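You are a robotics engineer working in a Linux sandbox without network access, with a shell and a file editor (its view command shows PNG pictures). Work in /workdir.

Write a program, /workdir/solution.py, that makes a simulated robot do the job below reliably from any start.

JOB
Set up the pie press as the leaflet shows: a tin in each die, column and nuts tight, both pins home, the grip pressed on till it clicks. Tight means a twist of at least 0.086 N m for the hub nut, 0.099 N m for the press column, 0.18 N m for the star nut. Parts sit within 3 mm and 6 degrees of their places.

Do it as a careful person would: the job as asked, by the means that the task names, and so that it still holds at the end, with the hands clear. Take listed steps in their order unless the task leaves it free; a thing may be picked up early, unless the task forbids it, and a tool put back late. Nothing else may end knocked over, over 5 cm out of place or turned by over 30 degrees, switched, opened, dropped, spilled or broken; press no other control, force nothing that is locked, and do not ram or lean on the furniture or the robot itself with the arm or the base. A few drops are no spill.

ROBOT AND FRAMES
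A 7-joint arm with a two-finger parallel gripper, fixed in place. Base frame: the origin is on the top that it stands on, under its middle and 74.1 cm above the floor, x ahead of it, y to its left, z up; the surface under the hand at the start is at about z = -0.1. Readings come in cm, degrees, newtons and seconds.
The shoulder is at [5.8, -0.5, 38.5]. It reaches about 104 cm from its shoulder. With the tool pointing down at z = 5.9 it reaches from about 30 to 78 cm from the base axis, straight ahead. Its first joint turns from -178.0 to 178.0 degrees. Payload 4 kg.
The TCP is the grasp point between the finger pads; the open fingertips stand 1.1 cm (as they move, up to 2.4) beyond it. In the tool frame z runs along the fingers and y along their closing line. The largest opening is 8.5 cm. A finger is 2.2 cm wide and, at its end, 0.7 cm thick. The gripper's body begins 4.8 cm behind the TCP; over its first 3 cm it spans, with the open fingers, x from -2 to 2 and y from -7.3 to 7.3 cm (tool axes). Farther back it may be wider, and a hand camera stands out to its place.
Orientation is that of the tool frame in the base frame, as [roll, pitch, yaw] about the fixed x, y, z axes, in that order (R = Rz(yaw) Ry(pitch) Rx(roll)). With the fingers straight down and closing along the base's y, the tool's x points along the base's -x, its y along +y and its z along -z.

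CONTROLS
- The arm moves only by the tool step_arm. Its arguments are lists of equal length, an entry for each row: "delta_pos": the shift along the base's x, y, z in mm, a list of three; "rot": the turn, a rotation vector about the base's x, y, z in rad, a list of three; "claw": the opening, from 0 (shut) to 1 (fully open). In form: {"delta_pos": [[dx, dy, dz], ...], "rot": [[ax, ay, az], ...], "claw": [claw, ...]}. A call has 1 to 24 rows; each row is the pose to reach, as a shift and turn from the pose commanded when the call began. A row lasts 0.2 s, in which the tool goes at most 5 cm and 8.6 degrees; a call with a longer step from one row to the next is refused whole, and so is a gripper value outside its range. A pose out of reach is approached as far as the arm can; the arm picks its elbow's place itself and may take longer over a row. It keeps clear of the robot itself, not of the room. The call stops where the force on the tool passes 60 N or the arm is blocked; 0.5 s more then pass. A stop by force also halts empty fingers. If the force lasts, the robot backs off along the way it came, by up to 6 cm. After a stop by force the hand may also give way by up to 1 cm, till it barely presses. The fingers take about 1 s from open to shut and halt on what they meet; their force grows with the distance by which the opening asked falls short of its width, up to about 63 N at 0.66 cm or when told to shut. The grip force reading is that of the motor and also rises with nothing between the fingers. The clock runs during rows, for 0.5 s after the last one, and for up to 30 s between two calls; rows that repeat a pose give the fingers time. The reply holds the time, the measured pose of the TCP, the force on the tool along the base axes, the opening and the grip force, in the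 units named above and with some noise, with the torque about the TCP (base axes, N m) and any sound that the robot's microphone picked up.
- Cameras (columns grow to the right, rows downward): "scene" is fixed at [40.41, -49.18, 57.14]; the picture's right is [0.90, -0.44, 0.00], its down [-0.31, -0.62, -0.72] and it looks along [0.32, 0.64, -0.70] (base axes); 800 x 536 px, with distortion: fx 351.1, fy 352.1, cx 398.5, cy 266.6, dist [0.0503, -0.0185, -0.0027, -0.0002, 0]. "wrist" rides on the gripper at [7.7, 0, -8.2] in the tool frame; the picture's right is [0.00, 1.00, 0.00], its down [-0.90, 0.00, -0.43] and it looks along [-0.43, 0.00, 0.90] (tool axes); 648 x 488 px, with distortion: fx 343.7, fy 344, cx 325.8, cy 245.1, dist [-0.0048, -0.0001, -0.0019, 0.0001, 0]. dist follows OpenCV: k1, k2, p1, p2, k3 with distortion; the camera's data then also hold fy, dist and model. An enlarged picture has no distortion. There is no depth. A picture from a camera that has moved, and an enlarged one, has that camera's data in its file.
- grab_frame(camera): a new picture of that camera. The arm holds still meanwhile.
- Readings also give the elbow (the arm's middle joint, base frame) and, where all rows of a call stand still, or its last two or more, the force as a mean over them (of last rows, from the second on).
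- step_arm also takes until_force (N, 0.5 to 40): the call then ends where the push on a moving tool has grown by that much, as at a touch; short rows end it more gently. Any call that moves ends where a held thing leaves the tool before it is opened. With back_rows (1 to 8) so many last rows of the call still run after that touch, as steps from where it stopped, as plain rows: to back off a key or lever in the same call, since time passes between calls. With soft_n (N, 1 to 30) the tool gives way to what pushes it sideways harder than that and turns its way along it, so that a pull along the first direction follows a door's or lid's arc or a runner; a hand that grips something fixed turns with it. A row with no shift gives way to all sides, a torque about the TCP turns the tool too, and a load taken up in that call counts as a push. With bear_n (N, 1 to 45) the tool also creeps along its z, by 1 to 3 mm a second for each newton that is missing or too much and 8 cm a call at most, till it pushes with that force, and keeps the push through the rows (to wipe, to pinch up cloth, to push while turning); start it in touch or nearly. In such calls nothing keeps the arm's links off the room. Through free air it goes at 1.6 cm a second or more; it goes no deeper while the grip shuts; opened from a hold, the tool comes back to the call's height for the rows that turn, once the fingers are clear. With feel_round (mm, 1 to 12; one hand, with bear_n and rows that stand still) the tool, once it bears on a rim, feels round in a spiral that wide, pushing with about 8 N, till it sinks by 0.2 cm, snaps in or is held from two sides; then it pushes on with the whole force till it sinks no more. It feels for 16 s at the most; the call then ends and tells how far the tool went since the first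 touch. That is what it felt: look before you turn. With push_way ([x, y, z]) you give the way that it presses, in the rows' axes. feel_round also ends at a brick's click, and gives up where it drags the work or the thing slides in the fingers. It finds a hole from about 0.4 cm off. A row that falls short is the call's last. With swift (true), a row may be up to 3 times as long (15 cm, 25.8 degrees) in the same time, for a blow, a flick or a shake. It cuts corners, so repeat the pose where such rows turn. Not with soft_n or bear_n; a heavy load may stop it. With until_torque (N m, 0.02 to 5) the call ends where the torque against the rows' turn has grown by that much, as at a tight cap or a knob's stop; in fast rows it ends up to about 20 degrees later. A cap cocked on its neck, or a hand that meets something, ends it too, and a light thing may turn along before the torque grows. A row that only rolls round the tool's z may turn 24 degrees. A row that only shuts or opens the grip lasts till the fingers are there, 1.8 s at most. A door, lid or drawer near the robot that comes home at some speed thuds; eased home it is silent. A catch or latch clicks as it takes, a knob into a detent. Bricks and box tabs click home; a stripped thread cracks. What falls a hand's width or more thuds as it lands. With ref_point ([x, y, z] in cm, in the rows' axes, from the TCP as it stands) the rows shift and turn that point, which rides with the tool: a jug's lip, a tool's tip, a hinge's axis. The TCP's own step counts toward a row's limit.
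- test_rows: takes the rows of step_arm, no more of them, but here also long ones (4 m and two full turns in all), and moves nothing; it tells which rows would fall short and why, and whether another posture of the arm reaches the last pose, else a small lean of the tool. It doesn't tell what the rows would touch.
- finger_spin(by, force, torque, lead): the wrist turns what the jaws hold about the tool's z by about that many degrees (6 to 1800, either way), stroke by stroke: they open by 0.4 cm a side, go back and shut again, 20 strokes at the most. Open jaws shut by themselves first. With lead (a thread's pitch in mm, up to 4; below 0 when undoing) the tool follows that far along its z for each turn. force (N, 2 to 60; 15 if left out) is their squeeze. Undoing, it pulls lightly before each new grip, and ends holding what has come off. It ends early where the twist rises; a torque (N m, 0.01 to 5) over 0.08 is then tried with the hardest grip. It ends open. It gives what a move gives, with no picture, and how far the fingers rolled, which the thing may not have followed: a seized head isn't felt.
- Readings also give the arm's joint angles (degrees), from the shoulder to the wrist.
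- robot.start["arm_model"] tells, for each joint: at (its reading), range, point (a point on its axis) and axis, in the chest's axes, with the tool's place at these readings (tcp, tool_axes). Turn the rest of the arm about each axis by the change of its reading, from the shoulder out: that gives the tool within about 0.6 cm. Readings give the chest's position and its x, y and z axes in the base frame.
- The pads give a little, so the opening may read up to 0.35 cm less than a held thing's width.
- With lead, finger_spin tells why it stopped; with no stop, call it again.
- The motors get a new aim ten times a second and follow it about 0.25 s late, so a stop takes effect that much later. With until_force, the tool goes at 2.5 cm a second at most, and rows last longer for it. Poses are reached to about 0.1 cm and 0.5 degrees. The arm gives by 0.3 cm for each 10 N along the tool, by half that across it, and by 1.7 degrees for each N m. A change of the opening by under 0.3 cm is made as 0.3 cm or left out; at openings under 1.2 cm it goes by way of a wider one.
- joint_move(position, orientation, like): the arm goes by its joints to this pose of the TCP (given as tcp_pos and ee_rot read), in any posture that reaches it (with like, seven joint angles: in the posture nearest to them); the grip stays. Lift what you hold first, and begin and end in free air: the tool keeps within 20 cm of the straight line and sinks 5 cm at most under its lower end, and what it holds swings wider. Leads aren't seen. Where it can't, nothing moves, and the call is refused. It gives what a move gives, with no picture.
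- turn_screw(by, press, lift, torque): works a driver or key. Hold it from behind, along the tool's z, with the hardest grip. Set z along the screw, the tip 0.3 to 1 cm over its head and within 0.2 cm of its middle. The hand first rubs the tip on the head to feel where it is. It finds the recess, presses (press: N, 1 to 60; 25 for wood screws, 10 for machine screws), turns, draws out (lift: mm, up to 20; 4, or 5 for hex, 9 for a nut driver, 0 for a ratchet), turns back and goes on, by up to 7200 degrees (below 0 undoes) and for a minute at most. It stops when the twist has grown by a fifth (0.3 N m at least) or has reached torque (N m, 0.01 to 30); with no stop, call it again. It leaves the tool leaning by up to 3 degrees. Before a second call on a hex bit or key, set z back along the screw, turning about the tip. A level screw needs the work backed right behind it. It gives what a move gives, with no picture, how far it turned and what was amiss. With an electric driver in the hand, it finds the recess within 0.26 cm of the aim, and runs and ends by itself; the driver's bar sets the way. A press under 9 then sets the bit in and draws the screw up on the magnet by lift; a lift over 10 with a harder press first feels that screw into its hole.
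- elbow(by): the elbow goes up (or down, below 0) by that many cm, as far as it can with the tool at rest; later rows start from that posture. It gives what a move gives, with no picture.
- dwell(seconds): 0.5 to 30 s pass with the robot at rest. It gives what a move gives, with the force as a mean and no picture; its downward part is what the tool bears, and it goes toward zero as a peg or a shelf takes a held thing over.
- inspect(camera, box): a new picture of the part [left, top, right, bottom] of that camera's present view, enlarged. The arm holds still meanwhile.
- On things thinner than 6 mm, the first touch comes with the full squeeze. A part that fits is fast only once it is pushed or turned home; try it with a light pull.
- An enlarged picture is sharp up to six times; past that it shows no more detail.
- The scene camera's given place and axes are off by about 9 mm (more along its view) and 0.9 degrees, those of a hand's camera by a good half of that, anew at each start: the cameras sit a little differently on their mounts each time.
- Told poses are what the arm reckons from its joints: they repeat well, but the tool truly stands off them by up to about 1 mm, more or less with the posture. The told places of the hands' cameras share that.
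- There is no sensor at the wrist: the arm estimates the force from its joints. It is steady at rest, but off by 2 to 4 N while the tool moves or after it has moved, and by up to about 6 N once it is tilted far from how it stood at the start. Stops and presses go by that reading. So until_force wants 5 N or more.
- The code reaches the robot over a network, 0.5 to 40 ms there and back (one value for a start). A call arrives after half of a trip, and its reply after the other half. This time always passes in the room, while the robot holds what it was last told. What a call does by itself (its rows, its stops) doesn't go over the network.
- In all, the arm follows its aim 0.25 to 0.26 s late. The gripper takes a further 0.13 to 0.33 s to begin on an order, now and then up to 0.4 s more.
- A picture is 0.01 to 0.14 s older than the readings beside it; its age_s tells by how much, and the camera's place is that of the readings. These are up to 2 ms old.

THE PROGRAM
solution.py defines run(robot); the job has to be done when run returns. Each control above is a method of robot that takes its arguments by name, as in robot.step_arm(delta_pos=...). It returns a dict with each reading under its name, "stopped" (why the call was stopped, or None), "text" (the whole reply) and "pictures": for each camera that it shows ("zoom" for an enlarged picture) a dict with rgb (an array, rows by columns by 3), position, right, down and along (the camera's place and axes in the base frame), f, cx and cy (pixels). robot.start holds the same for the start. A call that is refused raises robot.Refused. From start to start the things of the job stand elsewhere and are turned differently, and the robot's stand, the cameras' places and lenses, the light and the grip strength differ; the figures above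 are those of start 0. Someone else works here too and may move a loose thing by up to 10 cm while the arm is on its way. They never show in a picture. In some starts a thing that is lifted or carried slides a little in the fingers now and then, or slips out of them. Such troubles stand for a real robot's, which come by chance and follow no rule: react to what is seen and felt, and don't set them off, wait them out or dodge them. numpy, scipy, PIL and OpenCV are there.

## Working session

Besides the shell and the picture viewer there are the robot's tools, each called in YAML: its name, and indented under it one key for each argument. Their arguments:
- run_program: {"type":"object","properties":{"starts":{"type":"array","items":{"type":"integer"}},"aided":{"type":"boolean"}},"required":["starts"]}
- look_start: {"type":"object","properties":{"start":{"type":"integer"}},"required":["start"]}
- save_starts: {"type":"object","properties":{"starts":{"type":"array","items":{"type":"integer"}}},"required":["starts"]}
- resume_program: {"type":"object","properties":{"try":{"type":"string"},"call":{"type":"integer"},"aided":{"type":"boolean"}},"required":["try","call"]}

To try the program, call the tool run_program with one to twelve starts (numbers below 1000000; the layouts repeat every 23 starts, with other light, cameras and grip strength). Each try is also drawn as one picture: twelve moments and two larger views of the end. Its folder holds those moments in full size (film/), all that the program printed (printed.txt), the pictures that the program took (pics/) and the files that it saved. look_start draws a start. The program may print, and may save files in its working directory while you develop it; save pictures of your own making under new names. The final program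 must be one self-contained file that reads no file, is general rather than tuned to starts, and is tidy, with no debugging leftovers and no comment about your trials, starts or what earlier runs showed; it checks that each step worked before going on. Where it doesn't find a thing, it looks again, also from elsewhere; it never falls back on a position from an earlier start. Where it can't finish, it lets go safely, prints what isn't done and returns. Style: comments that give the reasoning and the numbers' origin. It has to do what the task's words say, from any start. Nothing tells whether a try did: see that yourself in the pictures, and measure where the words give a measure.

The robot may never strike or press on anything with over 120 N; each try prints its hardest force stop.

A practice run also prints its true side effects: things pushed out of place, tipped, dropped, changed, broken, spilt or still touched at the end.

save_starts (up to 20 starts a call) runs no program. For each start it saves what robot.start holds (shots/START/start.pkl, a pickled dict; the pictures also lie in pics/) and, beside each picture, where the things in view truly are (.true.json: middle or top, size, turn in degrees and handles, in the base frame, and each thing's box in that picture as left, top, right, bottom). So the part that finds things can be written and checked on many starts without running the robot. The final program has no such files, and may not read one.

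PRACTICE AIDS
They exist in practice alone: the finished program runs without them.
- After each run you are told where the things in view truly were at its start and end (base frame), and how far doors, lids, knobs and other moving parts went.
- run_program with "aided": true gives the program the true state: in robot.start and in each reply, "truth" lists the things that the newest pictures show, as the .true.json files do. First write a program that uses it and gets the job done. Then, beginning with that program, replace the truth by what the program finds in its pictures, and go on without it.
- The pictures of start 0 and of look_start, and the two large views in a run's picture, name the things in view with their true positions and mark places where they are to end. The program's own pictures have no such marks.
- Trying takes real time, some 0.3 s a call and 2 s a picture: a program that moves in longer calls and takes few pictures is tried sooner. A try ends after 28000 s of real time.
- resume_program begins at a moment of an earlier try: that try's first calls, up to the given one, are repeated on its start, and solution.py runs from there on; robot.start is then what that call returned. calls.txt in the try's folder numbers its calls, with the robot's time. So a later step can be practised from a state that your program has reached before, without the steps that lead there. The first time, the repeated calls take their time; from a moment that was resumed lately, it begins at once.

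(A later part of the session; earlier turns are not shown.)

```bash
cd /workdir && ls runs | tail -3 && sed -e 's/  */ /g' -e 's/\[ /[/g' runs/024_start12/log.txt | cut -c1-220 | grep -v "^ [sh][0-9].*\] *\(T\[.*\)\?$" ; grep -h "WIDE\|NONE" runs/024_start12/log.txt | sed -e 's/  */ /g'
```

```text
023_start2
024_start12
024_start7
 !call 2 joint_move {} [26.6, 28.7, 34.0, 79.2, -15.8, 76.8, 97.5] [24.59, 8.6, 75.21]
survey [0.91, 0.48, 0.92, 0.88, 0.9, 0.89, 0.86, 0.88] [64.28 -7.07 2.99 0. 0. 132.56] [0.1 0.78 -0.89 -0.69 0.22 0.17]
=== state survey call 17 t 37.5 real 26
take column hold 0 lean 0 twist 27 load 0.65 call 17
 gripped 2.2 32.0 [-0.9, 0.6, 0.8] [17 39 31 117 -36 33 62]
 offer [0. -0.02 -0. ] [5 45 38 90 -31 55 55]
 push [-0.1 -0.03 0.32] STOP dF [-0.85 0.9 2.8 ] 2.2 31.6 call 31
 !call 33 finger_spin {'fingers rolled': 950.0, 'strokes': 6} [13.3, 54.9, 54.7, 91.5, -50.1, 61.0, -161.5] [39.99, 7.21, 62.22]
 !call 34 finger_spin {'stopped': 'the twist at the wrist rose to the torque asked for', 'fingers rolled': 476.0, 'strokes': 5} [-0.1, 47.0, 28.7, 90.8, -28.0, 49.7, -74.4] [36.98, -0.69, 66.9]
 !call 39 joint_move {} [26.5, 28.5, 33.8, 79.5, -15.7, 76.6, 97.7] [24.5, 8.5, 75.3]
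=== state column call 40 t 192.1 real 259
take sleeve hold 0 lean 0 twist 28 load 0.57 call 40
 gripped 3.16 29.5 [0.3, 0.7, 2.2] [21 42 24 127 -52 20 80]
 offer [-0.03 -0.04 0.02] [11 41 50 84 -32 69 55]
 push [-0.04 -0.04 -0.03] dF [0.48 0.12 1.8 ] 3.12 29.4 call 53
=== state sleeve call 58 t 218.8 real 292
take washer hold 0 lean 0 twist 31 load 0.91 call 58
 gripped 3.83 16.8 [1.6, -0.5, 1.5] [-8 81 41 34 -43 73 44]
 offer [-0.05 0.01 0. ] [13 59 41 75 -41 59 57]
 push [-0.04 -0.02 -0.04] dF [-0.16 1.52 1.5 ] 3.83 16.8 call 71
=== state washer call 76 t 244.8 real 326
take turntable hold 0 lean 55 twist -3 load 0.99 call 76
 !call 79 elbow {} [-53.9, 90.8, -65.1, 82.9, -28.1, -49.3, 85.9] [30.13, -34.5, 38.49]
 gripped 2.76 25.5 [-0.6, -0.7, 0.1] [-50 94 -64 72 -29 -42 89]
 offer [0.01 -0. -0. ] [-33 81 -63 123 -34 -93 53]
 push [-0.05 -0.02 0.34] STOP dF [-0.39 0.76 3.6 ] 2.76 31.4 call 91
=== state turntable call 96 t 285.1 real 381
take hub nut hold 0 lean 0 twist 37 load 0.88 call 96
 gripped 2.92 28.3 [0.1, 0.4, 2.1] [-18 73 15 48 -16 60 44]
 offer [-0. -0.03 0.03] [0 53 14 74 -14 53 39]
 push [-0.02 0.01 0.43] STOP dF [0.66 0.13 2.6 ] 2.92 28.3 call 109
 !call 111 finger_spin {'fingers rolled': 940.0, 'strokes': 6} [14.2, 62.6, 44.2, 75.7, -46.2, 60.1, -159.9] [42.6, 8.49, 57.5]
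 !call 112 finger_spin {'fingers rolled': 720.0, 'strokes': 5} [14.3, 62.4, 43.8, 76.2, -46.0, 59.2, -160.0] [42.51, 8.6, 57.6]
 !call 113 finger_spin {'stopped': 'the twist at the wrist rose to the torque asked for', 'fingers rolled': 502.0, 'strokes': 5} [5.4, 57.9, 25.2, 76.3, -28.9, 51.5, -87.8] [41.69, 2.79, 60.6]
 !call 118 joint_move {} [26.7, 28.6, 34.4, 79.3, -16.1, 76.8, 97.8] [24.61, 8.61, 75.2]
=== state hubnut call 119 t 505.4 real 793
take index pin hold 0 lean 0 twist 32 load 0.81 call 119
 gripped 1.6 28.1 [2.1, -0.3, 0.8] [27 64 34 73 -39 54 56]
 push [-0.02 -0.03 0.02] dF [0.13 0.29 -2.1 ] 1.6 28.5 call 132
 push [-0.01 -0.03 0.03] dF [-0.69 -0.31 0.9 ] 1.6 29.1 call 134
 offer [-0.02 -0.03 -0.06] [18 58 36 75 -36 58 66]
 push [-0.08 -0.03 0.3 ] dF [0.2 0.36 7.1 ] 1.6 28.6 call 140
=== state indexpin call 145 t 537.5 real 833
take die 1 hold 0 lean 10 twist 135 load 0.93 call 145
 gripped 5.88 32.0 [-1.1, 1.5, 2.7] [-3 79 22 33 -16 62 133]
 offer [0.02 -0.04 0.06] [11 62 39 73 -31 63 61]
 push [0.01 -0.04 0.15] dF [-0.77 -0.25 2. ] 5.88 32.0 call 159
=== state die1 call 164 t 569.3 real 873
take die 2 hold 0 lean 25 twist 2 load 0.95 call 164
 gripped 5.6 31.6 [0.9, -1.5, 0.2] [0 81 40 39 -53 45 23]
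 offer [-0.06 -0.02 -0. ] [27 64 52 90 -57 31 -3]
 push [0.01 -0.08 0.24] dF [-0.78 2.64 5. ] 5.6 31.2 call 177
=== state die2 call 182 t 599.0 real 914
take die 3 hold 0 lean 40 twist 6 load 0.98 call 182
 gripped 5.64 26.7 [-1.5, 0.2, 1.2] [-7 85 30 34 -58 28 36]
 offer [-0.04 -0.04 0.03] [46 86 76 72 -44 57 -67]
 push [0.02 -0.06 0.19] dF [0.51 -1.42 3. ] 5.64 25.9 call 196
=== state die3 call 201 t 629.9 real 964
take die 4 hold 0 lean 60 twist -1 load 1.01 call 201
 gripped 5.68 27.0 [-0.5, 0.2, 2.5] [-16 96 -1 21 -12 3 14]
 offer [-0.05 0. -0. ] [0 69 -13 131 -24 -83 3]
 push [-0.02 -0.02 0.18] dF [1.67 -0.99 2.3 ] 5.68 27.3 call 214
=== state die4 call 219 t 659.8 real 1007
take tin 1 hold 0 lean 0 twist 25 load 0.78 call 219
 gripped 5.08 18.8 [1.8, 0.5, 2.4] [39 65 40 81 -48 52 57]
 offer [0. 0. 0.] [15 59 51 84 -50 60 49]
 push [-0.04 -0.01 -0.04] dF [0.1 -0.1 -0.1] 5.08 18.5 call 231
=== state tin1 call 236 t 686.5 real 1037
take tin 2 hold 0 lean 0 twist 26 load 0.75 call 236
 gripped 5.01 18.4 [0.3, 0.1, 1.3] [47 61 37 88 -47 46 60]
 offer [0. 0. 0.] [10 66 50 64 -49 69 39]
 push [0.04 -0.02 -0.01] dF [-1.41 0.72 0.4 ] 5.01 19.0 call 248
=== state tin2 call 253 t 711.5 real 1066
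take tin 3 hold 0 lean 0 twist 26 load 0.73 call 253
 gripped 4.84 30.2 [0.2, 0.7, 1.9] [57 60 35 92 -46 43 62]
 offer [0. 0. 0.] [16 64 45 65 -43 66 60]
 push [0. -0.01 -0.05] dF [-0.28 1.5 -0.2 ] 4.84 30.7 call 265
=== state tin3 call 270 t 736.9 real 1092
take tin 4 hold 0 lean 0 twist 28 load 0.65 call 270
 gripped 4.84 30.7 [0.2, 0.8, 1.1] [55 53 31 110 -52 31 74]
 !call 277 step_arm {'stopped': 'stopped in row 3: the held thing left the tool; the commanded pose is now the measured one'} [57.3, 51.8, 33.6, 110.2, -49.9, 34.5, 71.8] [24.6, 27.73, 64.2]
PRINT Trying the tin 4 again: the tin 4 is not in the fingers.
LET GO call 278
press again 0.93 [-0.02 0.01 0. 0. 0. -0.08]
take tin 4 hold 0 lean 1 twist 27 load 0.66 call 282
SEARCH tin 4 call 285
 cand 72 0.81 [38.94 -4.55 -0.67] 1.0 T[-0.06 -0.08 -0.02] tilt 0 yaw 133.0
 cand 73 0.28 [39.09 -5.19 -0.67] -1.0 T[-0.22 0.56 -0.02] tilt 0 yaw 133.0
 cand 74 0.34 [39.41 3.97 -0.67] -1.0 T[-0.53 -8.6 -0.02] tilt 0 yaw 133.0
 cand 75 0.24 [32.19 4.42 -0.67] 1.0 T[6.68 -9.05 -0.02] tilt 0 yaw 133.0
 cand 76 0.23 [31.33 5.4 -0.67] -1.0 T[7.54 -10.03 -0.02] tilt 0 yaw 133.0
take tin 4 hold 0 lean 0 twist 37 load 0.65 call 292
 gripped 5.04 18.8 [-0.7, -0.8, 2.6] [54 53 28 110 -49 30 81]
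 offer [-0. 0. 0.] [25 61 56 85 -54 63 25]
 push [0.03 0.02 0.01] dF [0.71 -1.93 -2.4 ] 5.04 18.2 call 304
=== state tin4 call 309 t 787.6 real 1150
take punch hold 0 lean 0 twist 29 load 0.58 call 309
 gripped 1.16 26.9 [-0.5, 0.9, 2.6] [55 41 32 126 -53 26 81]
 offer [0. 0. 0.] [15 54 51 81 -44 65 65]
 push [0. -0.02 0.05] dF [0.14 0.89 2.4 ] 1.16 26.8 call 321
=== state punch call 326 t 815.7 real 1184
take head hold 0 lean 0 twist 24 load 0.56 call 326
 gripped 2.2 30.8 [0.7, 0.5, 2.7] [38 46 28 129 -70 21 93]
 offer [0. 0. 0.] [13 44 50 82 -36 69 84]
 push [0.01 -0.06 0.41] STOP dF [1.88 0.72 1.3 ] 2.2 31.0 call 338
=== state head call 343 t 844.1 real 1235
take lever hold 0 lean 0 twist 39 load 0.69 call 343
 gripped 1.0 31.4 [0.0, -0.1, 0.7] [26 57 36 103 -54 38 84]
 !moved 353 press lever [-0.02 4.61 16.71] 87 133.0
 offer [0. -0. 0.] [12 48 46 83 -40 64 84]
 push [-0.02 -0.06 0.3 ] dF [-0.58 0.4 4.3 ] 1.0 31.6 call 355
 push [-0.07 -0.02 0.28] dF [4.05 -0.19 5.09] 1.0 31.8 call 359
 push [-0.02 -0.02 0.25] dF [1.76 0.42 7.4 ] 1.0 32.3 call 363
 push [-0.06 -0.03 0.57] STOP dF [-1.94 -2.56 3.5 ] 1.0 31.6 call 367
 push [0.08 0.01 0. ] dF [2.4 3.5 -0.1] 1.0 31.5 call 369
=== state lever call 373 t 887.8 real 1317
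take star nut hold 0 lean 0 twist 42 load 0.51 call 373
 gripped 3.35 28.7 [0.6, 0.6, 1.7] [15 51 -19 139 -59 -17 103]
 offer [0. -0.07 0.04] [15 48 58 88 -43 67 64]
 push [0.02 0.03 0.44] STOP dF [1.68 0.32 0.1 ] 3.35 29.2 call 386
 !call 388 finger_spin {'fingers rolled': 950.0, 'strokes': 6} [15.9, 52.2, 59.1, 89.9, -47.0, 65.3, -163.8] [38.5, 8.39, 63.91]
 !call 389 finger_spin {'fingers rolled': 720.0, 'strokes': 5} [13.6, 50.3, 54.5, 90.2, -44.4, 62.9, -165.7] [37.99, 6.88, 64.92]
 !call 390 finger_spin {'stopped': 'the twist at the wrist rose to the torque asked for', 'fingers rolled': 501.0, 'strokes': 5} [3.0, 43.8, 32.7, 89.4, -26.0, 54.6, -88.9] [35.4, 0.91, 68.6]
 !call 395 joint_move {} [26.3, 28.4, 33.4, 79.4, -15.6, 76.6, 97.4] [24.51, 8.41, 75.29]
=== state starnut call 396 t 1107.7 real 1776
take pivot pin hold 0 lean 0 twist -74 load 0.68 call 396
 gripped 1.56 26.6 [-0.1, -0.1, 2.2] [55 61 46 106 -65 44 -16]
 offer [-0.01 -0.02 0. ] [32 61 62 85 -36 71 -15]
 push [-0.01 0.01 0.1 ] dF [-0.56 0.2 1.63] 1.56 26.7 call 410
=== state pivotpin call 415 t 1136.4 real 1812
take grip hold 0 lean 0 twist 30 load 0.66 call 418
 gripped 2.31 26.7 [0.2, -0.2, 1.2] [27 53 22 107 -42 27 67]
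 offer [0. 0. 0.] [11 58 33 62 -30 66 63]
 push [0.02 0.05 0.05] dF [1.36 2.1 0.45] 2.31 26.7 call 431
 !call 433 step_arm {'heard': 'snap'} [9.5, 54.2, 32.2, 72.4, -29.6, 61.3, 68.9] [40.01, 5.01, 62.78]
 push 12 [-0.01 0.05 0.19] dF [-0.36 -1.2 1.85] 2.31 26.5 call 433
=== state grip call 437 t 1167.7 real 1851
PRINT The pie press is set up.
END real 1853
 s6 sleeve [0.79, 0.87] [ 0.08 -0. 0. 0. 0. 2.33] WIDE [ 0.04 -0.02 -0.05 -0.1 0.32 0.02] T[ 0.02 -0.07 0. ] tilt 0 yaw 133.0
 h17 turntable [0.77, 0.91] [-0.01 0.1 0.04 -0.55 0.35 0.72] WIDE [ 0.03 0.06 0.08 -1.3 -0.03 0.87] T[-0.03 0. -0.02] tilt 1 yaw 131.0
 h32 index pin [0.72, 0.78] [ 0.01 0.02 0. -0.01 0.01 0. ] WIDE [-0.11 0.03 0.15 -0.47 -1.44 -0. ] T[ 0.05 -0.16 0.12] tilt 0 yaw 133.0
 s38 die 1 [0.77, 0.85] [ 0.1 0.03 -0.08 0.09 -0.16 0.76] WIDE [ 0.01 -0.02 -0.2 0.16 -0.11 -0.03] T[ 0.02 -0.07 0. ] tilt 0 yaw 45.0
 h47 die 3 [0.77, 0.85] [ 0. -0.01 0.02 -0.05 0.34 -0.04] WIDE [ 0.03 -0.01 0.02 -0.37 -0.09 -0.31] T[-0.03 -0.05 -0.06] tilt 0 yaw 66.0
 s54 tin 1 [0.78, 0.91] [ 0.09 -0.01 0. 0. 0. 0.09] WIDE [ 0.09 -0. 0.02 -0.29 0.49 -0.31] T[-0.03 -0.04 -0.04] tilt 0 yaw 133.0
 s59 tin 2 [0.69, 0.91] [ 0.08 -0.04 0. 0. 0. 0.33] WIDE [ 0.1 -0.01 0.06 -0.37 0.37 -0.3 ] T[-0.03 -0.02 -0.08] tilt 0 yaw 133.0
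 s64 tin 3 [0.74, 0.9] [ 0.1 -0.02 0. 0. 0. 0.13] WIDE [ 0.11 -0.01 0.04 -0.46 0.28 0.02] T[ 0.03 -0.05 -0.06] tilt 0 yaw 133.0
 s69 tin 4 [0.75, 0.9] [ 0.07 -0.04 0. 0. 0. 1.65] WIDE [ 0.08 -0.03 0.03 -0.38 0.33 -0.27] T[ 0.01 -0.01 -0.06] tilt 0 yaw 133.0
 s70 tin 4 [0.19, 0.23] [ 0.23 0.54 0. 0. 0. -0.05] NONE [ 0.35 0.57 -0.45 -2.31 -0.5 13.96] T[-0.08 -0.09 -1.94] tilt 0 yaw 133.0
 s77 tin 4 [0.7, 0.89] [ 0.03 -0.03 0. 0. 0. 1.39] WIDE [ 0.04 -0.01 0.04 -0.42 0.29 0.8 ] T[-0.03 -0.05 -0.07] tilt 0 yaw 133.0
 s82 punch [0.84, 0.91] [ 0.06 -0.01 0. 0. 0. -0. ] WIDE [ 0.06 0. 0.04 0.01 0.18 -0.1 ] T[-0.02 -0.09 -0.08] tilt 0 yaw 133.0
 h93 lever [0.65, 0.75] [-0.03 0.02 0.01 0.01 -0.14 -0.05] WIDE [-0.28 0.02 0.37 0.16 -2.9 -0.41] T[ 0.03 -0.25 0.37] tilt 90 yaw 133.0
 h94 lever [0.61, 0.7] [-0.09 0.02 -0.01 0.03 0.05 -0.03] WIDE [ 0.27 0.02 -0.55 0.1 0.3 0.27] T[ 0. 0.05 -0.12] tilt 87 yaw 133.0
 h97 lever [0.65, 0.73] [-0.09 0. -0.01 0.03 0.06 -0.07] WIDE [ 0.02 -0. -0.17 0.57 -2. -0.07] T[ 0.04 0.06 -0.3 ] tilt 88 yaw 133.0
 h98 lever [0.75, 0.85] [ 0.01 -0.02 0.02 0.03 0.15 -0.04] WIDE [-0.04 -0.04 0.39 0.78 4.2 0.32] T[-0.02 0.03 0.04] tilt 86 yaw 132.0
 h106 pivot pin [0.78, 0.9] [-0. 0.02 0. 0. 0.02 -0.17] WIDE [-0. 0.05 0. 0. 0.13 -0.81] T[ 0.05 -0.08 -0.04] tilt 90 yaw 45.0
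 s109 pivot pin [0.8, 0.86] [-0.01 -0. 0.01 0.13 0.13 -0.78] WIDE [-0.02 0.03 0.03 -1.54 -1.97 -0.08] T[-0. -0.08 -0. ] tilt 93 yaw -129.0
```

```bash
cd /workdir && sed -e 's/  */ /g' -e 's/\[ /[/g' runs/024_start7/log.txt | cut -c1-220 | sed -n '/state tin2/,$p'; echo; sed -e 's/  */ /g' runs/024_start7/log.txt | sed '/state tin2/,$d' | grep -h "WIDE\|NONE\|moved\|SEARCH"
```

```text
=== state tin2 call 257 t 725.9 real 1137
take tin 3 hold 0 lean 0 twist 25 load 0.7 call 257
 s70 tin 3 [0.92, 0.93] [0.15 0.04 0. 0. 0. 0.05] T[-0.1 0.06 -0.01] tilt 0 yaw 131.0
 gripped 4.87 51.9 [0.4, -0.3, 1.7] [7 67 -51 97 -113 -51 153]
 !call 264 step_arm {'stopped': 'stopped in row 4: the held thing left the tool; the commanded pose is now the measured one'} [6.1, 64.8, -53.0, 97.8, -115.5, -53.3, 155.0] [43.72, 3.19, 56.9]
PRINT Trying the tin 3 again: the tin 3 is not in the fingers.
LET GO call 265
press again 0.96 [-0.04 -0.05 0. 0. 0. 0.01]
take tin 3 hold 0 lean 0 twist 25 load 0.7 call 269
 s71 tin 3 [0.18, 0.28] [0.46 0.47 0. -0. 0. 0.01] NONE [0.29 0.56 -1.11 7.6 1.08 -5.33] T[0.02 -0.04 -2.43] tilt 0 yaw 135.0
SEARCH tin 3 call 272
 cand 73 0.88 [38.98 -13.22 -0.67] 1.0 T[-0.07 0.07 -0.01] tilt 0 yaw 135.0
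 cand 74 0.3 [39.17 -13.91 -0.67] -1.0 T[-0.26 0.75 -0.01] tilt 0 yaw 135.0
 cand 75 0.21 [29.98 -7.23 -0.67] 1.0 T[8.93 2.65 -0.01] tilt 0 yaw 131.0
 cand 76 0.28 [40.17 1.46 -0.67] -1.0 T[-1.26 -6.04 -0.01] tilt 0 yaw 131.0
 cand 77 0.23 [29.92 -5.97 -0.67] -1.0 T[8.98 1.39 -0.01] tilt 0 yaw 131.0
take tin 3 hold 0 lean 0 twist 24 load 0.71 call 279
 s78 tin 3 [0.91, 0.92] [-0.02 -0.02 0. 0. 0. 0. ] T[-0.06 0.04 -0.01] tilt 0 yaw 135.0
 gripped 4.87 61.6 [1.8, 0.0, 1.0] [3 73 -61 97 -104 -60 148]
 !call 286 step_arm {'stopped': 'stopped in row 3: the held thing left the tool; the commanded pose is now the measured one'} [2.5, 71.5, -62.7, 97.5, -106.9, -61.8, 149.0] [45.71, 0.89, 52.42]
PRINT Trying the tin 3 again: the tin 3 is not in the fingers.
LET GO call 287
press again 0.96 [-0.03 -0.06 0. 0. 0. 0.01]
take tin 3 hold 0 lean 0 twist 24 load 0.71 call 291
 s79 tin 3 [0.17, 0.4] [-0.12 0.48 -0. -0. -0. -0.01] NONE [0.21 0.61 -0.61 4.98 -0.69 2.97] T[-0.02 0.14 -2.02] tilt 0 yaw 133.0
SEARCH tin 3 call 294
 cand 81 0.88 [39.01 -13.19 -0.67] 1.0 T[-0.04 0.11 -0.01] tilt 0 yaw 133.0
 cand 82 0.32 [39.22 -13.85 -0.67] -1.0 T[-0.24 0.77 -0.01] tilt 0 yaw 133.0
 cand 83 0.19 [30.33 -7.56 -0.67] 1.0 T[8.57 2.98 -0.01] tilt 0 yaw 131.0
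 cand 84 0.31 [39.15 2.42 -0.67] -1.0 T[-0.25 -7.01 -0.01] tilt 0 yaw 131.0
 cand 85 0.26 [30.19 -5.65 -0.67] -1.0 T[8.72 1.07 -0.01] tilt 0 yaw 131.0
take tin 3 hold 0 lean 0 twist 24 load 0.71 call 301
 s86 tin 3 [0.92, 0.91] [-0.03 0.02 0. 0. 0. 0.33] T[-0.07 0.1 -0.01] tilt 0 yaw 133.0
 gripped 4.84 8.9 [-0.3, -1.4, 2.3] [2 73 -61 97 -104 -60 148]
 h87 tin 3 [0.86, 0.86] [-0.01 -0.03 0.02 -0.01 -0.16 0. ] T[-0.02 0.02 -0. ] tilt 0 yaw 133.0
 h88 tin 3 [0.86, 0.86] [-0.04 -0. -0.01 0.01 -0.18 0. ] T[-0.09 0.02 0.01] tilt 0 yaw 94.0
 offer [0. -0. 0.] [-31 71 -63 71 -118 -72 171]
 push [-0. 0.08 0.02] dF [1.61 -2.04 3. ] 4.84 8.9 call 313
 h89 tin 3 [0.9, 0.9] [0.01 -0.03 0.02 0. -0.09 0. ] T[-0.04 0.05 0.04] tilt 1 yaw 94.0
 s90 tin 3 [0.87, 0.89] [0.08 0.07 -0.05 0. 0. 0.49] T[0.01 0.06 0.01] tilt 0 yaw 94.0
=== state tin3 call 318 t 800.7 real 1217
take tin 4 hold 0 lean 0 twist 26 load 0.62 call 318
 s91 tin 4 [0.92, 0.93] [0.1 0.07 0. 0. 0. 0. ] T[-0.09 0.04 -0.01] tilt 0 yaw 131.0
 gripped 4.87 22.4 [-2.0, -0.9, 2.4] [-2 70 -60 114 -98 -56 137]
 !call 325 step_arm {'stopped': 'stopped in row 4: the held thing left the tool; the commanded pose is now the measured one'} [-3.3, 67.6, -63.9, 114.5, -102.0, -58.2, 139.1] [44.6, -3.12, 55.01]
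 h92 tin 4 [0.19, 0.45] [-0.14 -0. -0.03 -0.02 -0.61 -0. ] NONE [0.39 0.02 2.04 0.49 4.28 -0.02] T[-0.07 0.13 -2.88] tilt 0 yaw 136.0
PRINT Trying the tin 4 again: the tin 4 does not show in the fingers.
LET GO call 326
press again 0.96 [-0.03 -0.06 0. 0. 0. 0.02]
take tin 4 hold 0 lean 0 twist 26 load 0.63 call 330
 s93 tin 4 [0.17, 0.18] [0.13 -0.18 0. 0. -0. -0. ] NONE [0.65 0.76 -0.38 6.73 -7.06 -3.52] T[-0.07 0.12 -2.97] tilt 0 yaw 136.0
SEARCH tin 4 call 333
 cand 95 0.89 [39.07 -4.57 -0.67] 1.0 T[-0.09 0.06 -0.01] tilt 0 yaw 136.0
 cand 96 0.33 [39.55 -5.03 -0.67] -1.0 T[-0.58 0.52 -0.01] tilt 0 yaw 136.0
 cand 97 0.28 [38.96 3.84 -0.67] -1.0 T[0.01 -8.34 -0.01] tilt 0 yaw 136.0
 cand 98 0.21 [32.23 4.29 -0.67] 1.0 T[6.74 -8.8 -0.01] tilt 0 yaw 136.0
 cand 99 0.24 [31.35 5.23 -0.67] -1.0 T[7.62 -9.74 -0.01] tilt 0 yaw 136.0
take tin 4 hold 0 lean 0 twist 34 load 0.63 call 340
 s100 tin 4 [0.92, 0.92] [-0.01 -0.01 0. 0. 0. 0.03] T[-0.1 0.05 -0.01] tilt 0 yaw 136.0
 gripped 4.96 23.7 [-0.8, -2.6, 2.6] [-2 71 -61 114 -97 -57 145]
 h101 tin 4 [0.86, 0.86] [-0.03 -0.05 -0.01 -0. -0.22 -0. ] T[-0.04 0.04 0.05] tilt 0 yaw 136.0
 h102 tin 4 [0.83, 0.83] [-0.05 0. -0. -0. -0.08 -0. ] T[-0.03 0.04 -0.02] tilt 0 yaw 58.0
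 offer [0. 0. 0.] [-36 63 -58 90 -120 -62 133]
 push [0. -0.01 0.02] dF [0.1 0.49 0.8 ] 4.96 24.0 call 352
 h103 tin 4 [0.85, 0.85] [0.05 0. 0.01 0.01 -0.08 0. ] T[-0.02 -0.02 0.03] tilt 0 yaw 58.0
 s104 tin 4 [0.89, 0.9] [0.03 -0. -0.01 0.02 0.07 -0. ] T[0.04 0.06 -0.03] tilt 0 yaw 58.0
=== state tin4 call 357 t 849.6 real 1270
take punch hold 0 lean 0 twist 28 load 0.55 call 357
 s105 punch [0.83, 0.7] [0.09 0.09 0. 0. 0. 0.88] T[-0.05 0.05 -0.03] tilt 0 yaw 131.0
 gripped 1.16 73.9 [0.7, -2.0, 1.9] [-8 61 -65 130 -99 -54 130]
 h106 punch [0.69, 0.72] [-0.02 -0.06 0.01 -0.29 0.19 -0. ] T[-0.1 0. 0. ] tilt 0 yaw 131.0
 !call 366 step_arm {'stopped': 'stopped in row 6: the held thing left the tool; the commanded pose is now the measured one', 'heard': 'thud'} [-30.4, 51.5, -82.0, 121.8, -121.5, -64.8, 152.7] [33.5, -17.4, 65.21]
PRINT Trying the punch again: the punch is not in the fingers.
LET GO call 367
 !moved 371 press punch [34.28 12.64 -0.28] 104 147.0
press again 0.95 [-0.03 -0.07 0. 0. 0. 0.02]
take punch hold 0 lean 0 twist 24 load 0.56 call 371
 s107 punch [0.31, 0.31] [0.12 0.34 0. -0. 0. -0.12] NONE [-0.28 0.4 -0.06 -8.3 8.5 -0.47] T[3.3 8.37 -14.51] tilt 104 yaw 147.0
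SEARCH punch call 374
 cand 109 0.63 [34.29 12.67 -0.14] -0.22 T[-0. -0.02 -0.14] tilt 104 yaw 147.0
 cand 110 0.36 [23.09 -0.3 -0.14] -0.22 T[11.19 12.94 -0.14] tilt 104 yaw 147.0
 cand 111 0.4 [23.78 -0.47 -0.14] -0.22 T[10.5 13.12 -0.14] tilt 104 yaw 147.0
 cand 112 0.29 [22.05 -0.33 -0.14] -0.22 T[12.23 12.97 -0.14] tilt 104 yaw 147.0
 cand 113 0.25 [30.82 15.35 -0.14] -0.22 T[3.46 -2.71 -0.14] tilt 104 yaw 147.0
PRINT Trying the punch again: the fingers can't get at the punch.
LET GO call 381
press again 0.95 [-0.05 -0.06 0. 0. 0. 0.02]
PRINT Trying the punch again: the fingers can't get at the punch.
LET GO call 385
press again 0.95 [-0.02 -0.08 0. 0. 0. 0.01]
PRINT Trying the punch again: the fingers can't get at the punch.
LET GO call 389
press again 0.95 [-0.06 -0.07 0. 0. 0. 0.02]
PRINT Stopped: the fingers can't get at the punch. Not fitted: punch, head, lever, star nut, pivot pin, grip.
LET GO call 393
END real 1320

 s6 sleeve [0.66, 0.9] [0.06 0.1 0. 0. 0. 6.11] WIDE [-0.01 0.05 -0.13 -0.09 0.12 -0.01] T[-0.09 -0.03 0.1 ] tilt 0 yaw 131.0
 s11 washer [0.86, 0.93] [-0. -0.05 0. 0. 0. -4.94] WIDE [-0.04 -0.06 -0.06 0.13 -0.16 -0.02] T[-0.06 0.04 0.05] tilt 0 yaw 131.0
 h31 index pin [0.76, 0.84] [ 0.02 -0.01 0.01 0.01 0.05 -0. ] WIDE [-0.12 -0.01 0.16 0.36 -1.09 0. ] T[-0.07 -0.08 0.15] tilt 0 yaw 131.0
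 s33 die 1 [0.69, 0.81] [-0.08 -0.06 0. 0. 0. 2.86] WIDE [-0.08 -0.13 -0.07 0.33 -0.07 2.92] T[-0.03 -0.05 0.1 ] tilt 0 yaw 131.0
 h39 die 2 [0.65, 0.81] [-0.22 -0.06 -0.01 -0. 1.43 -0. ] WIDE [-0.24 -0.06 -0.04 -0.16 3.65 -0.05] T[-0.02 0.03 -0.02] tilt 3 yaw 132.0
 !moved 178 pie die [-21.39 -11.59 -0.38] 0 132.0
 s43 die 3 [0.08, 0.09] [-0.28 0.16 0. 0. 0. 0. ] NONE [-0.58 0.6 0.31 -9.22 7.48 0.02] T[8.61 0.91 0.02] tilt 0 yaw 132.0
SEARCH die 3 call 178
```

```bash
cd /workdir && wc -l src/*.py dev/*.py && cat src/10_base.py src/20_solids.py src/30_kit.py
```

```text
# Notes (pie press)
Leaflet (tmp/leaflet.png): 1 plate; 2 column on stud; 3 sleeve on column + washer on spindle; 4 turntable; 5 hub nut + index pin;
6 four dies; 7 four tins; 8 punch in the tin next to the column; 9 head over column+punch stem; 10 lever in the head's slot + star nut;
11 pivot pin (from the index pin's side); 12 grip on the lever tang (click).
Kit layout on the board is the same in all starts; board yaw 128..143 deg, shifted; far die at the limit of reach (104 cm). Start 3 does not run.
Arm = Kinova Gen3 + Robotiq 2F-85. dev/lib0.py + dev/eN.py -> solution.py for experiments.
    84 src/10_base.py
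   149 src/20_solids.py
    87 src/30_kit.py
   221 src/40_vision.py
   173 src/50_arm.py
   202 src/60_plan.py
   208 src/70_bench.py
   315 src/80_job.py
    22 dev/defs2.py
     9 dev/e1.py
    30 dev/e2.py
    42 dev/e3.py
   203 dev/e4.py
    14 dev/e5.py
     7 dev/ed.py
    13 dev/h1.py
    24 dev/h2.py
    29 dev/lib.py
    77 dev/lib0.py
     7 dev/m.py
    29 dev/o1.py
    31 dev/o2.py
    42 dev/o3.py
    14 dev/o4.py
    81 dev/off.py
    17 dev/p1.py
   117 dev/tail.py
  2247 total
from collections import namedtuple
from contextlib import suppress
from functools import partial

import cv2
import numpy as np
from scipy.optimize import least_squares
from scipy.spatial.transform import Rotation


# ---------------------------------------------------------------------------
# Poses. Lengths are in cm and angles in degrees; a pose is a 4 x 4 matrix.
# ---------------------------------------------------------------------------

X, Y, Z = np.eye(3)


def vec(*values):
    return np.array(values, float)


def norm(v):
    return float(np.linalg.norm(v))


def unit(v):
    return np.asarray(v, float) / max(norm(v), 1e-12)


def shift(*offset):
    """A pure shift, given as three numbers or as one vector."""
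    pose = np.eye(4)
    pose[:3, 3] = offset if len(offset) == 3 else offset[0]
    return pose


def turn(rotvec):
    """A pure turn, given as its axis times its angle."""
    pose = np.eye(4)
    pose[:3, :3] = cv2.Rodrigues(np.radians(np.asarray(rotvec, float)))[0]
    return pose


def turn_about(point, rotvec):
    return shift(point) @ turn(rotvec) @ shift(-np.asarray(point, float))


def inv(pose):
    out = np.eye(4)
    out[:3, :3] = pose[:3, :3].T
    out[:3, 3] = -pose[:3, :3].T @ pose[:3, 3]
    return out


def apply(pose, points):
    return np.asarray(points, float) @ pose[:3, :3].T + pose[:3, 3]


def place(pose):
    return pose[:3, 3].copy()


def turn_between(start, goal):
    """The turn (axis times angle, outer axes) that takes one pose's attitude to another's."""
    return Rotation.from_matrix(goal[:3, :3] @ start[:3, :3].T).as_rotvec(degrees=True)


def swing(start, goal):
    """The least turn that takes one direction to another."""
    axis = np.cross(start, goal)
    return unit(axis) * np.degrees(np.arctan2(norm(axis), np.dot(start, goal)))


def heading(v):
    return float(np.degrees(np.arctan2(v[1], v[0])))


def wrap(angle, period=360.0):
    return (angle + period / 2) % period - period / 2


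def level(pose):
    """The pose with its z turned upright."""
    return shift(place(pose)) @ turn(heading(pose[:3, 0]) * Z)


# ---------------------------------------------------------------------------
# Solids. Each gives the points of its edges as seen from an eye, with their
# tangents, and tells which points it hides from that eye.
# ---------------------------------------------------------------------------

SKIN = 0.012    # a sight line has to cut this deep into a solid to count as hidden


def line_points(a, b, gap):
    count = max(2, int(norm(b - a) / gap + 0.37))
    share = (np.arange(count)[:, None] + 0.5) / count
    return a + share * (b - a), np.tile(unit(b - a), (count, 1))


def circle_points(radius, z, gap):
    count = max(16, int(2 * np.pi * radius / gap))
    angle = np.arange(count) * 2 * np.pi / count
    c, s = np.cos(angle), np.sin(angle)
    return np.c_[radius * c, radius * s, np.full(count, z)], np.c_[-s, c, np.zeros(count)]


class Lathe:
    """A turned solid. The profile lists (radius, height) anticlockwise: out along the bottom, up
    the outside, in along the top. Its corners listed in `soft` show no edge."""

    def __init__(self, profile, pose=np.eye(4), soft=()):
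        self.profile, self.pose, self.soft = np.array(profile, float), pose, soft

    def edges(self, eye, gap):
        found = [circle_points(r, z, gap) for i, (r, z) in enumerate(self.profile)
                 if r > 0 and i not in self.soft]
        away, bearing = np.hypot(eye[0], eye[1]), np.arctan2(eye[1], eye[0])
        for (r0, z0), (r1, z1) in zip(self.profile, self.profile[1:]):
            if z1 - z0 < 0.25:
                continue
            # A cone's outline lies where its tangent plane passes through the eye.
            at_eye = r0 + (r1 - r0) * (eye[2] - z0) / (z1 - z0)
            if abs(at_eye) < away:
                for side in (-1, 1):
                    angle = bearing + side * np.arccos(at_eye / away)
                    out = vec(np.cos(angle), np.sin(angle), 0)
                    found.append(line_points(r0 * out + z0 * Z, r1 * out + z1 * Z, gap))
        return found

    def surface(self, gap):
        rings = [self.profile]
        for a, b in zip(self.profile, self.profile[1:]):
            if norm(b - a) > 1.5 * gap:
                rings.append(line_points(a, b, gap)[0])
        return np.vstack([circle_points(r, z, gap)[0] for r, z in np.vstack(rings)])

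    def hides(self, points, eye):
        ray = eye - points
        length = np.linalg.norm(ray, axis=1)
        ray /= length[:, None]
        (px, py, pz), (dx, dy, dz) = points.T, ray.T
        hidden = np.zeros(len(points), bool)
        for (r0, z0), (r1, z1) in zip(self.profile, np.roll(self.profile, -1, 0)):
            if abs(z1 - z0) < 1e-3:
                t = (z0 - pz) / np.where(abs(dz) < 1e-9, 1e-9, dz)
                r = np.hypot(px + t * dx, py + t * dy)
                hidden |= (t > 4 * SKIN) & (t < length) & (r > min(r0, r1)) & (r < max(r0, r1) - SKIN)
            elif max(r0, r1) > 0:
                slope = (r1 - r0) / (z1 - z0)
                r = r0 - SKIN * np.sign(z1 - z0) + slope * (pz - z0)
                a = dx ** 2 + dy ** 2 - (slope * dz) ** 2 + 1e-12
                b = px * dx + py * dy - r * slope * dz
                root = b ** 2 - a * (px ** 2 + py ** 2 - r ** 2)
                for side in (-1, 1):
                    t = (side * np.sqrt(np.maximum(root, 0)) - b) / a
                    z = pz + t * dz
                    hidden |= (root > 0) & (t > 4 * SKIN) & (t < length) & (z > min(z0, z1)) & (z < max(z0, z1))
        return hidden


class Block:
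    """A box between two corners; one that is not `sharp` only hides things."""

    def __init__(self, low, high, pose=np.eye(4), sharp=True):
        self.low, self.high = np.minimum(low, high).astype(float), np.maximum(low, high).astype(float)
        self.pose, self.sharp = pose, sharp

    def edges(self, eye, gap):
        found = []
        for axis in range(3) if self.sharp else ():
            for corner in ((0, 0, 0), (0, 0, 1), (0, 1, 0), (0, 1, 1)):
                a = np.where(np.roll(corner, axis), self.high, self.low)
                b = a.copy()
                b[axis] = self.high[axis]
                found.append(line_points(a, b, gap))
        return found

    def surface(self, gap):
        axes = [np.linspace(a, b, int((b - a) / gap) + 2) for a, b in zip(self.low, self.high)]
        points = np.stack(np.meshgrid(*axes), -1).reshape(-1, 3)
        return points[((points == self.low) | (points == self.high)).any(1)]

    def hides(self, points, eye):
        ray = eye - points + 1e-9
        a, b = (self.low + SKIN - points) / ray, (self.high - SKIN - points) / ray
        enter, leave = np.minimum(a, b).max(1), np.maximum(a, b).min(1)
        return (enter < leave) & (leave > 0) & (leave < 1)


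class Loop:
    """A closed line on a surface, such as a hole's mouth: a circle, or a wavy one with `lobes`."""

    def __init__(self, radius, pose, lobes=0, wave=0.0):
        self.radius, self.pose, self.lobes, self.wave = radius, pose, lobes, wave

    def edges(self, eye, gap):
        points = circle_points(self.radius, 0.0, gap)[0]
        angle = np.arctan2(points[:, 1], points[:, 0])
        points *= 1 + self.wave / self.radius * np.cos(self.lobes * angle)[:, None]
        tangents = np.roll(points, -1, 0) - np.roll(points, 1, 0)
        return [(points, tangents / np.linalg.norm(tangents, axis=1)[:, None])]

    def surface(self, gap):
        return self.edges(None, gap)[0][0]

    def hides(self, points, eye):
        return np.zeros(len(points), bool)


def all_edges(shape, eye, gap):
    """Edge points and tangents of a shape (a list of solids), hidden or not, in its own frame."""
    points, tangents = [], []
    for solid in shape:
        for p, t in solid.edges(apply(inv(solid.pose), eye), gap):
            points.append(apply(solid.pose, p))
            tangents.append(t @ solid.pose[:3, :3].T)
    return np.vstack(points), np.vstack(tangents)


def surface_of(shape, gap=0.5):
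    return np.vstack([apply(solid.pose, solid.surface(gap)) for solid in shape])


def hidden_by(bodies, points, eye):
    """Which of the points any of the bodies, pairs of shape and pose, hides from the eye."""
    hidden = np.zeros(len(points), bool)
    for shape, pose in bodies:
        for solid in shape:
            back = inv(pose @ solid.pose)
            left = np.flatnonzero(~hidden)
            hidden[left] = solid.hides(apply(back, points[left]), apply(back, eye))
    return hidden


# ---------------------------------------------------------------------------
# The kit. Sizes were measured by fitting these solids to enlarged pictures
# taken from several sides. The press frame has its origin at the spindle's
# foot on the base plate, y toward the column's stud and z up. Each part's own
# z is its axis and points up when the part stands as in the leaflet.
# ---------------------------------------------------------------------------

BOARD = -1.75           # top of the wooden board that the parts lie on
BOARD_LOW, BOARD_HIGH = vec(-43.0, -17.5), vec(43.0, 16.0)
COLUMN_Y = 11.8         # stud for the column
DIE_RING = 5.4          # radius on which the turntable carries the dies
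BUSH = vec(4.95, -4.95, 0)      # hole in the plate for the index pin
PIVOT = vec(0, -3.22, 5.19)     # cross hole of the head, in the head's frame
Z_TO_X, Z_TO_FRONT = turn(90 * Y), turn(90 * X)

PLATE = [Block((-9.5, -9.5, -1.5), (9.5, 14.5, 0)), Loop(0.8, shift(BUSH)), Loop(0.365, shift(BUSH))]
SPINDLE = [Lathe([(0, 0), (0.6, 0), (0.6, 3.72), (0.45, 3.87), (0.39, 3.87), (0.39, 4.96), (0.3, 5.06),
                  (0, 5.06)], soft=(2, 4))]
STUD = [Lathe([(0, 0), (0.49, 0), (0.49, 1.31), (0.4, 1.42), (0, 1.42)], shift(0, COLUMN_Y, 0))]

COLUMN = [Lathe([(0, 0), (1.69, 0), (1.69, 0.79), (1.095, 0.79), (1.095, 13.1), (0.89, 13.31), (0.39, 13.31),
                 (0.39, 14.47), (0.3, 14.57), (0, 14.57)], soft=(4,))]
SLEEVE = [Lathe([(1.135, 0), (1.6, 0), (1.6, 6.16), (1.25, 6.2), (1.135, 6.08)])]
WASHER = [Lathe([(0.635, 0.05), (2.0, 0.05), (2.0, 0.25), (1.95, 0.3), (0.69, 0.3), (0.635, 0.25)], soft=(0, 3, 5))]
TURNTABLE = ([Lathe([(0.62, 0), (8.5, 0), (8.5, 1.0), (1.48, 1.0), (1.48, 3.5), (0.62, 3.5)])]
             + [Loop(2.335, turn(90 * k * Z) @ shift(DIE_RING, 0, 1.0)) for k in range(4)]
             + [Loop(0.33, turn(90 * k * Z) @ shift(BUSH + Z)) for k in range(4)])
HUB_NUT = [Lathe([(0.43, 0), (0.92, 0), (0.92, 0.63), (1.47, 0.63), (1.47, 1.72), (1.375, 1.8), (0.43, 1.8)])]
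INDEX_PIN = [Lathe([(0, 0), (0.15, 0), (0.3, 0.2), (0.3, 2.4), (0.8, 2.4), (0.8, 4.05), (0.65, 4.2), (0, 4.2)],
                   soft=(2, 5))]
DIE = [Lathe([(0, 0), (2.18, 0), (2.3, 0.12), (2.3, 0.8), (2.87, 0.8), (2.87, 2.69), (2.37, 2.69),
              (1.83, 1.18), (0, 1.18)])]
TIN = [Lathe([(0, 0), (1.73, 0), (2.44, 2.08), (2.7, 2.08), (2.7, 2.16), (2.395, 2.16), (1.67, 0.08),
              (0, 0.08)], soft=(2, 3))]
PUNCH = [Lathe([(0, 0), (1.45, 0), (2.155, 2.56), (0.6, 2.56), (0.6, 9.48), (0.48, 9.6), (0, 9.6)], soft=(4,))]
HEAD = ([Lathe([(1.13, 0), (1.79, 0), (1.79, 6.37), (1.28, 6.37), (1.13, 6.22)]),
         Lathe([(0.64, 0), (1.395, 0), (1.395, 2.33), (0.84, 2.33), (0.64, 2.16)], shift(0, -6.4, 0)),
         Block((-1.09, -1.42, 0), (1.09, -5.55, 2.33)), Block((-1.09, -1.42, 2.33), (1.09, -4.3, 4.42)),
         Block((-1.09, -1.42, 4.42), (1.09, -2.42, 6.05))]
        + [Block((side * 0.575, -2.42, 4.42), (side * 1.09, -4.3, 6.05)) for side in (-1, 1)]
        + [Loop(0.32, shift(PIVOT + side * 1.09 * X) @ Z_TO_X) for side in (-1, 1)])
STAR_NUT = [Lathe([(0.43, 0), (0.9, 0), (0.9, 0.24), (1.45, 0.48), (1.45, 0.72), (1.45, 0.96), (1.45, 1.2),
                   (1.45, 1.44), (1.45, 1.66), (1.36, 1.78), (0.43, 1.78)], soft=range(2, 10)),
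            Loop(1.536, shift(1.78 * Z), 6, 0.173), Loop(1.625, shift(1.68 * Z), 6, 0.173),
            Loop(1.625, shift(0.61 * Z), 6, 0.173)]
# The lever's origin is its cross hole; it points along -y, as it does in the press.
LEVER = ([Block((-0.48, 0.7, -0.7), (0.48, -5.2, 0.7)),
          Lathe([(0, 5.2), (0.4, 5.2), (0.4, 7.48), (0.28, 7.6), (0, 7.6)], Z_TO_FRONT, soft=(2,))]
         + [Loop(0.335, shift(side * 0.48 * X) @ Z_TO_X) for side in (-1, 1)])
# The pivot pin's origin is its tip, the grip's is its mouth.
PIVOT_PIN = [Lathe([(0, 0), (0.145, 0), (0.3, 0.2), (0.3, 3.2), (0.8, 3.2), (0.8, 4.85), (0.645, 5.0), (0, 5.0)],
                   soft=(2, 5))]
GRIP = [Lathe([(0.41, 0), (1.05, 0), (1.05, 2.59), (1.285, 8.16), (0.895, 8.9), (0, 8.9), (0, 2.59),
               (0.41, 2.59)], soft=(3, 7))]


# ---------------------------------------------------------------------------
# The hand, as boxes in the tool frame.
# ---------------------------------------------------------------------------

FULL_OPENING = 8.5


def fingertip(opening):
    """How far the fingertips stand beyond the TCP. They swing on 5.75 cm links, which gives
    the stated 1.1 cm when open and 2.4 cm when nearly shut."""
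    return np.sqrt(5.75 ** 2 - (opening / 2 - 0.57) ** 2) - 3.3


def hand_shape(opening):
    half, tip = opening / 2, fingertip(opening)
    boxes = [((-2.0, -7.3, -10.0), (2.0, 7.3, -4.8)),       # body with the finger links
             ((-3.8, -2.7, -15.0), (3.8, 2.7, -8.5)),       # round housing, as two boxes
             ((-2.7, -3.8, -15.0), (2.7, 3.8, -8.5)),
             ((-4.6, -3.3, -35.0), (4.6, 3.3, -14.0)),      # wrist, likewise
             ((-3.3, -4.6, -35.0), (3.3, 4.6, -14.0)),
             ((-5.3, -1.6, -11.5), (-3.0, 1.6, -7.9)),      # block opposite the camera
             ((3.0, -2.4, -14.0), (10.6, 2.4, -7.2)),       # hand camera on its bracket
             ((3.0, -4.6, -19.0), (8.5, 4.6, -13.0))]       # housing on the wrist
    for side in (-1, 1):
        boxes += [((-1.1, side * half, tip - 3.8), (1.1, side * (half + 0.75), tip)),
                  ((-1.1, side * half, tip - 3.8), (1.1, side * (half + 1.3), tip - 1.2)),
                  ((-1.95, side * (half + 0.15), -4.8), (1.95, side * (half + 1.4), tip - 3.8)),
                  ((-1.4, side * (half + 1.4), -4.8), (1.4, side * (half + 3.15), tip - 3.8))]
    return [Block(low, high, sharp=False) for low, high in boxes]
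```

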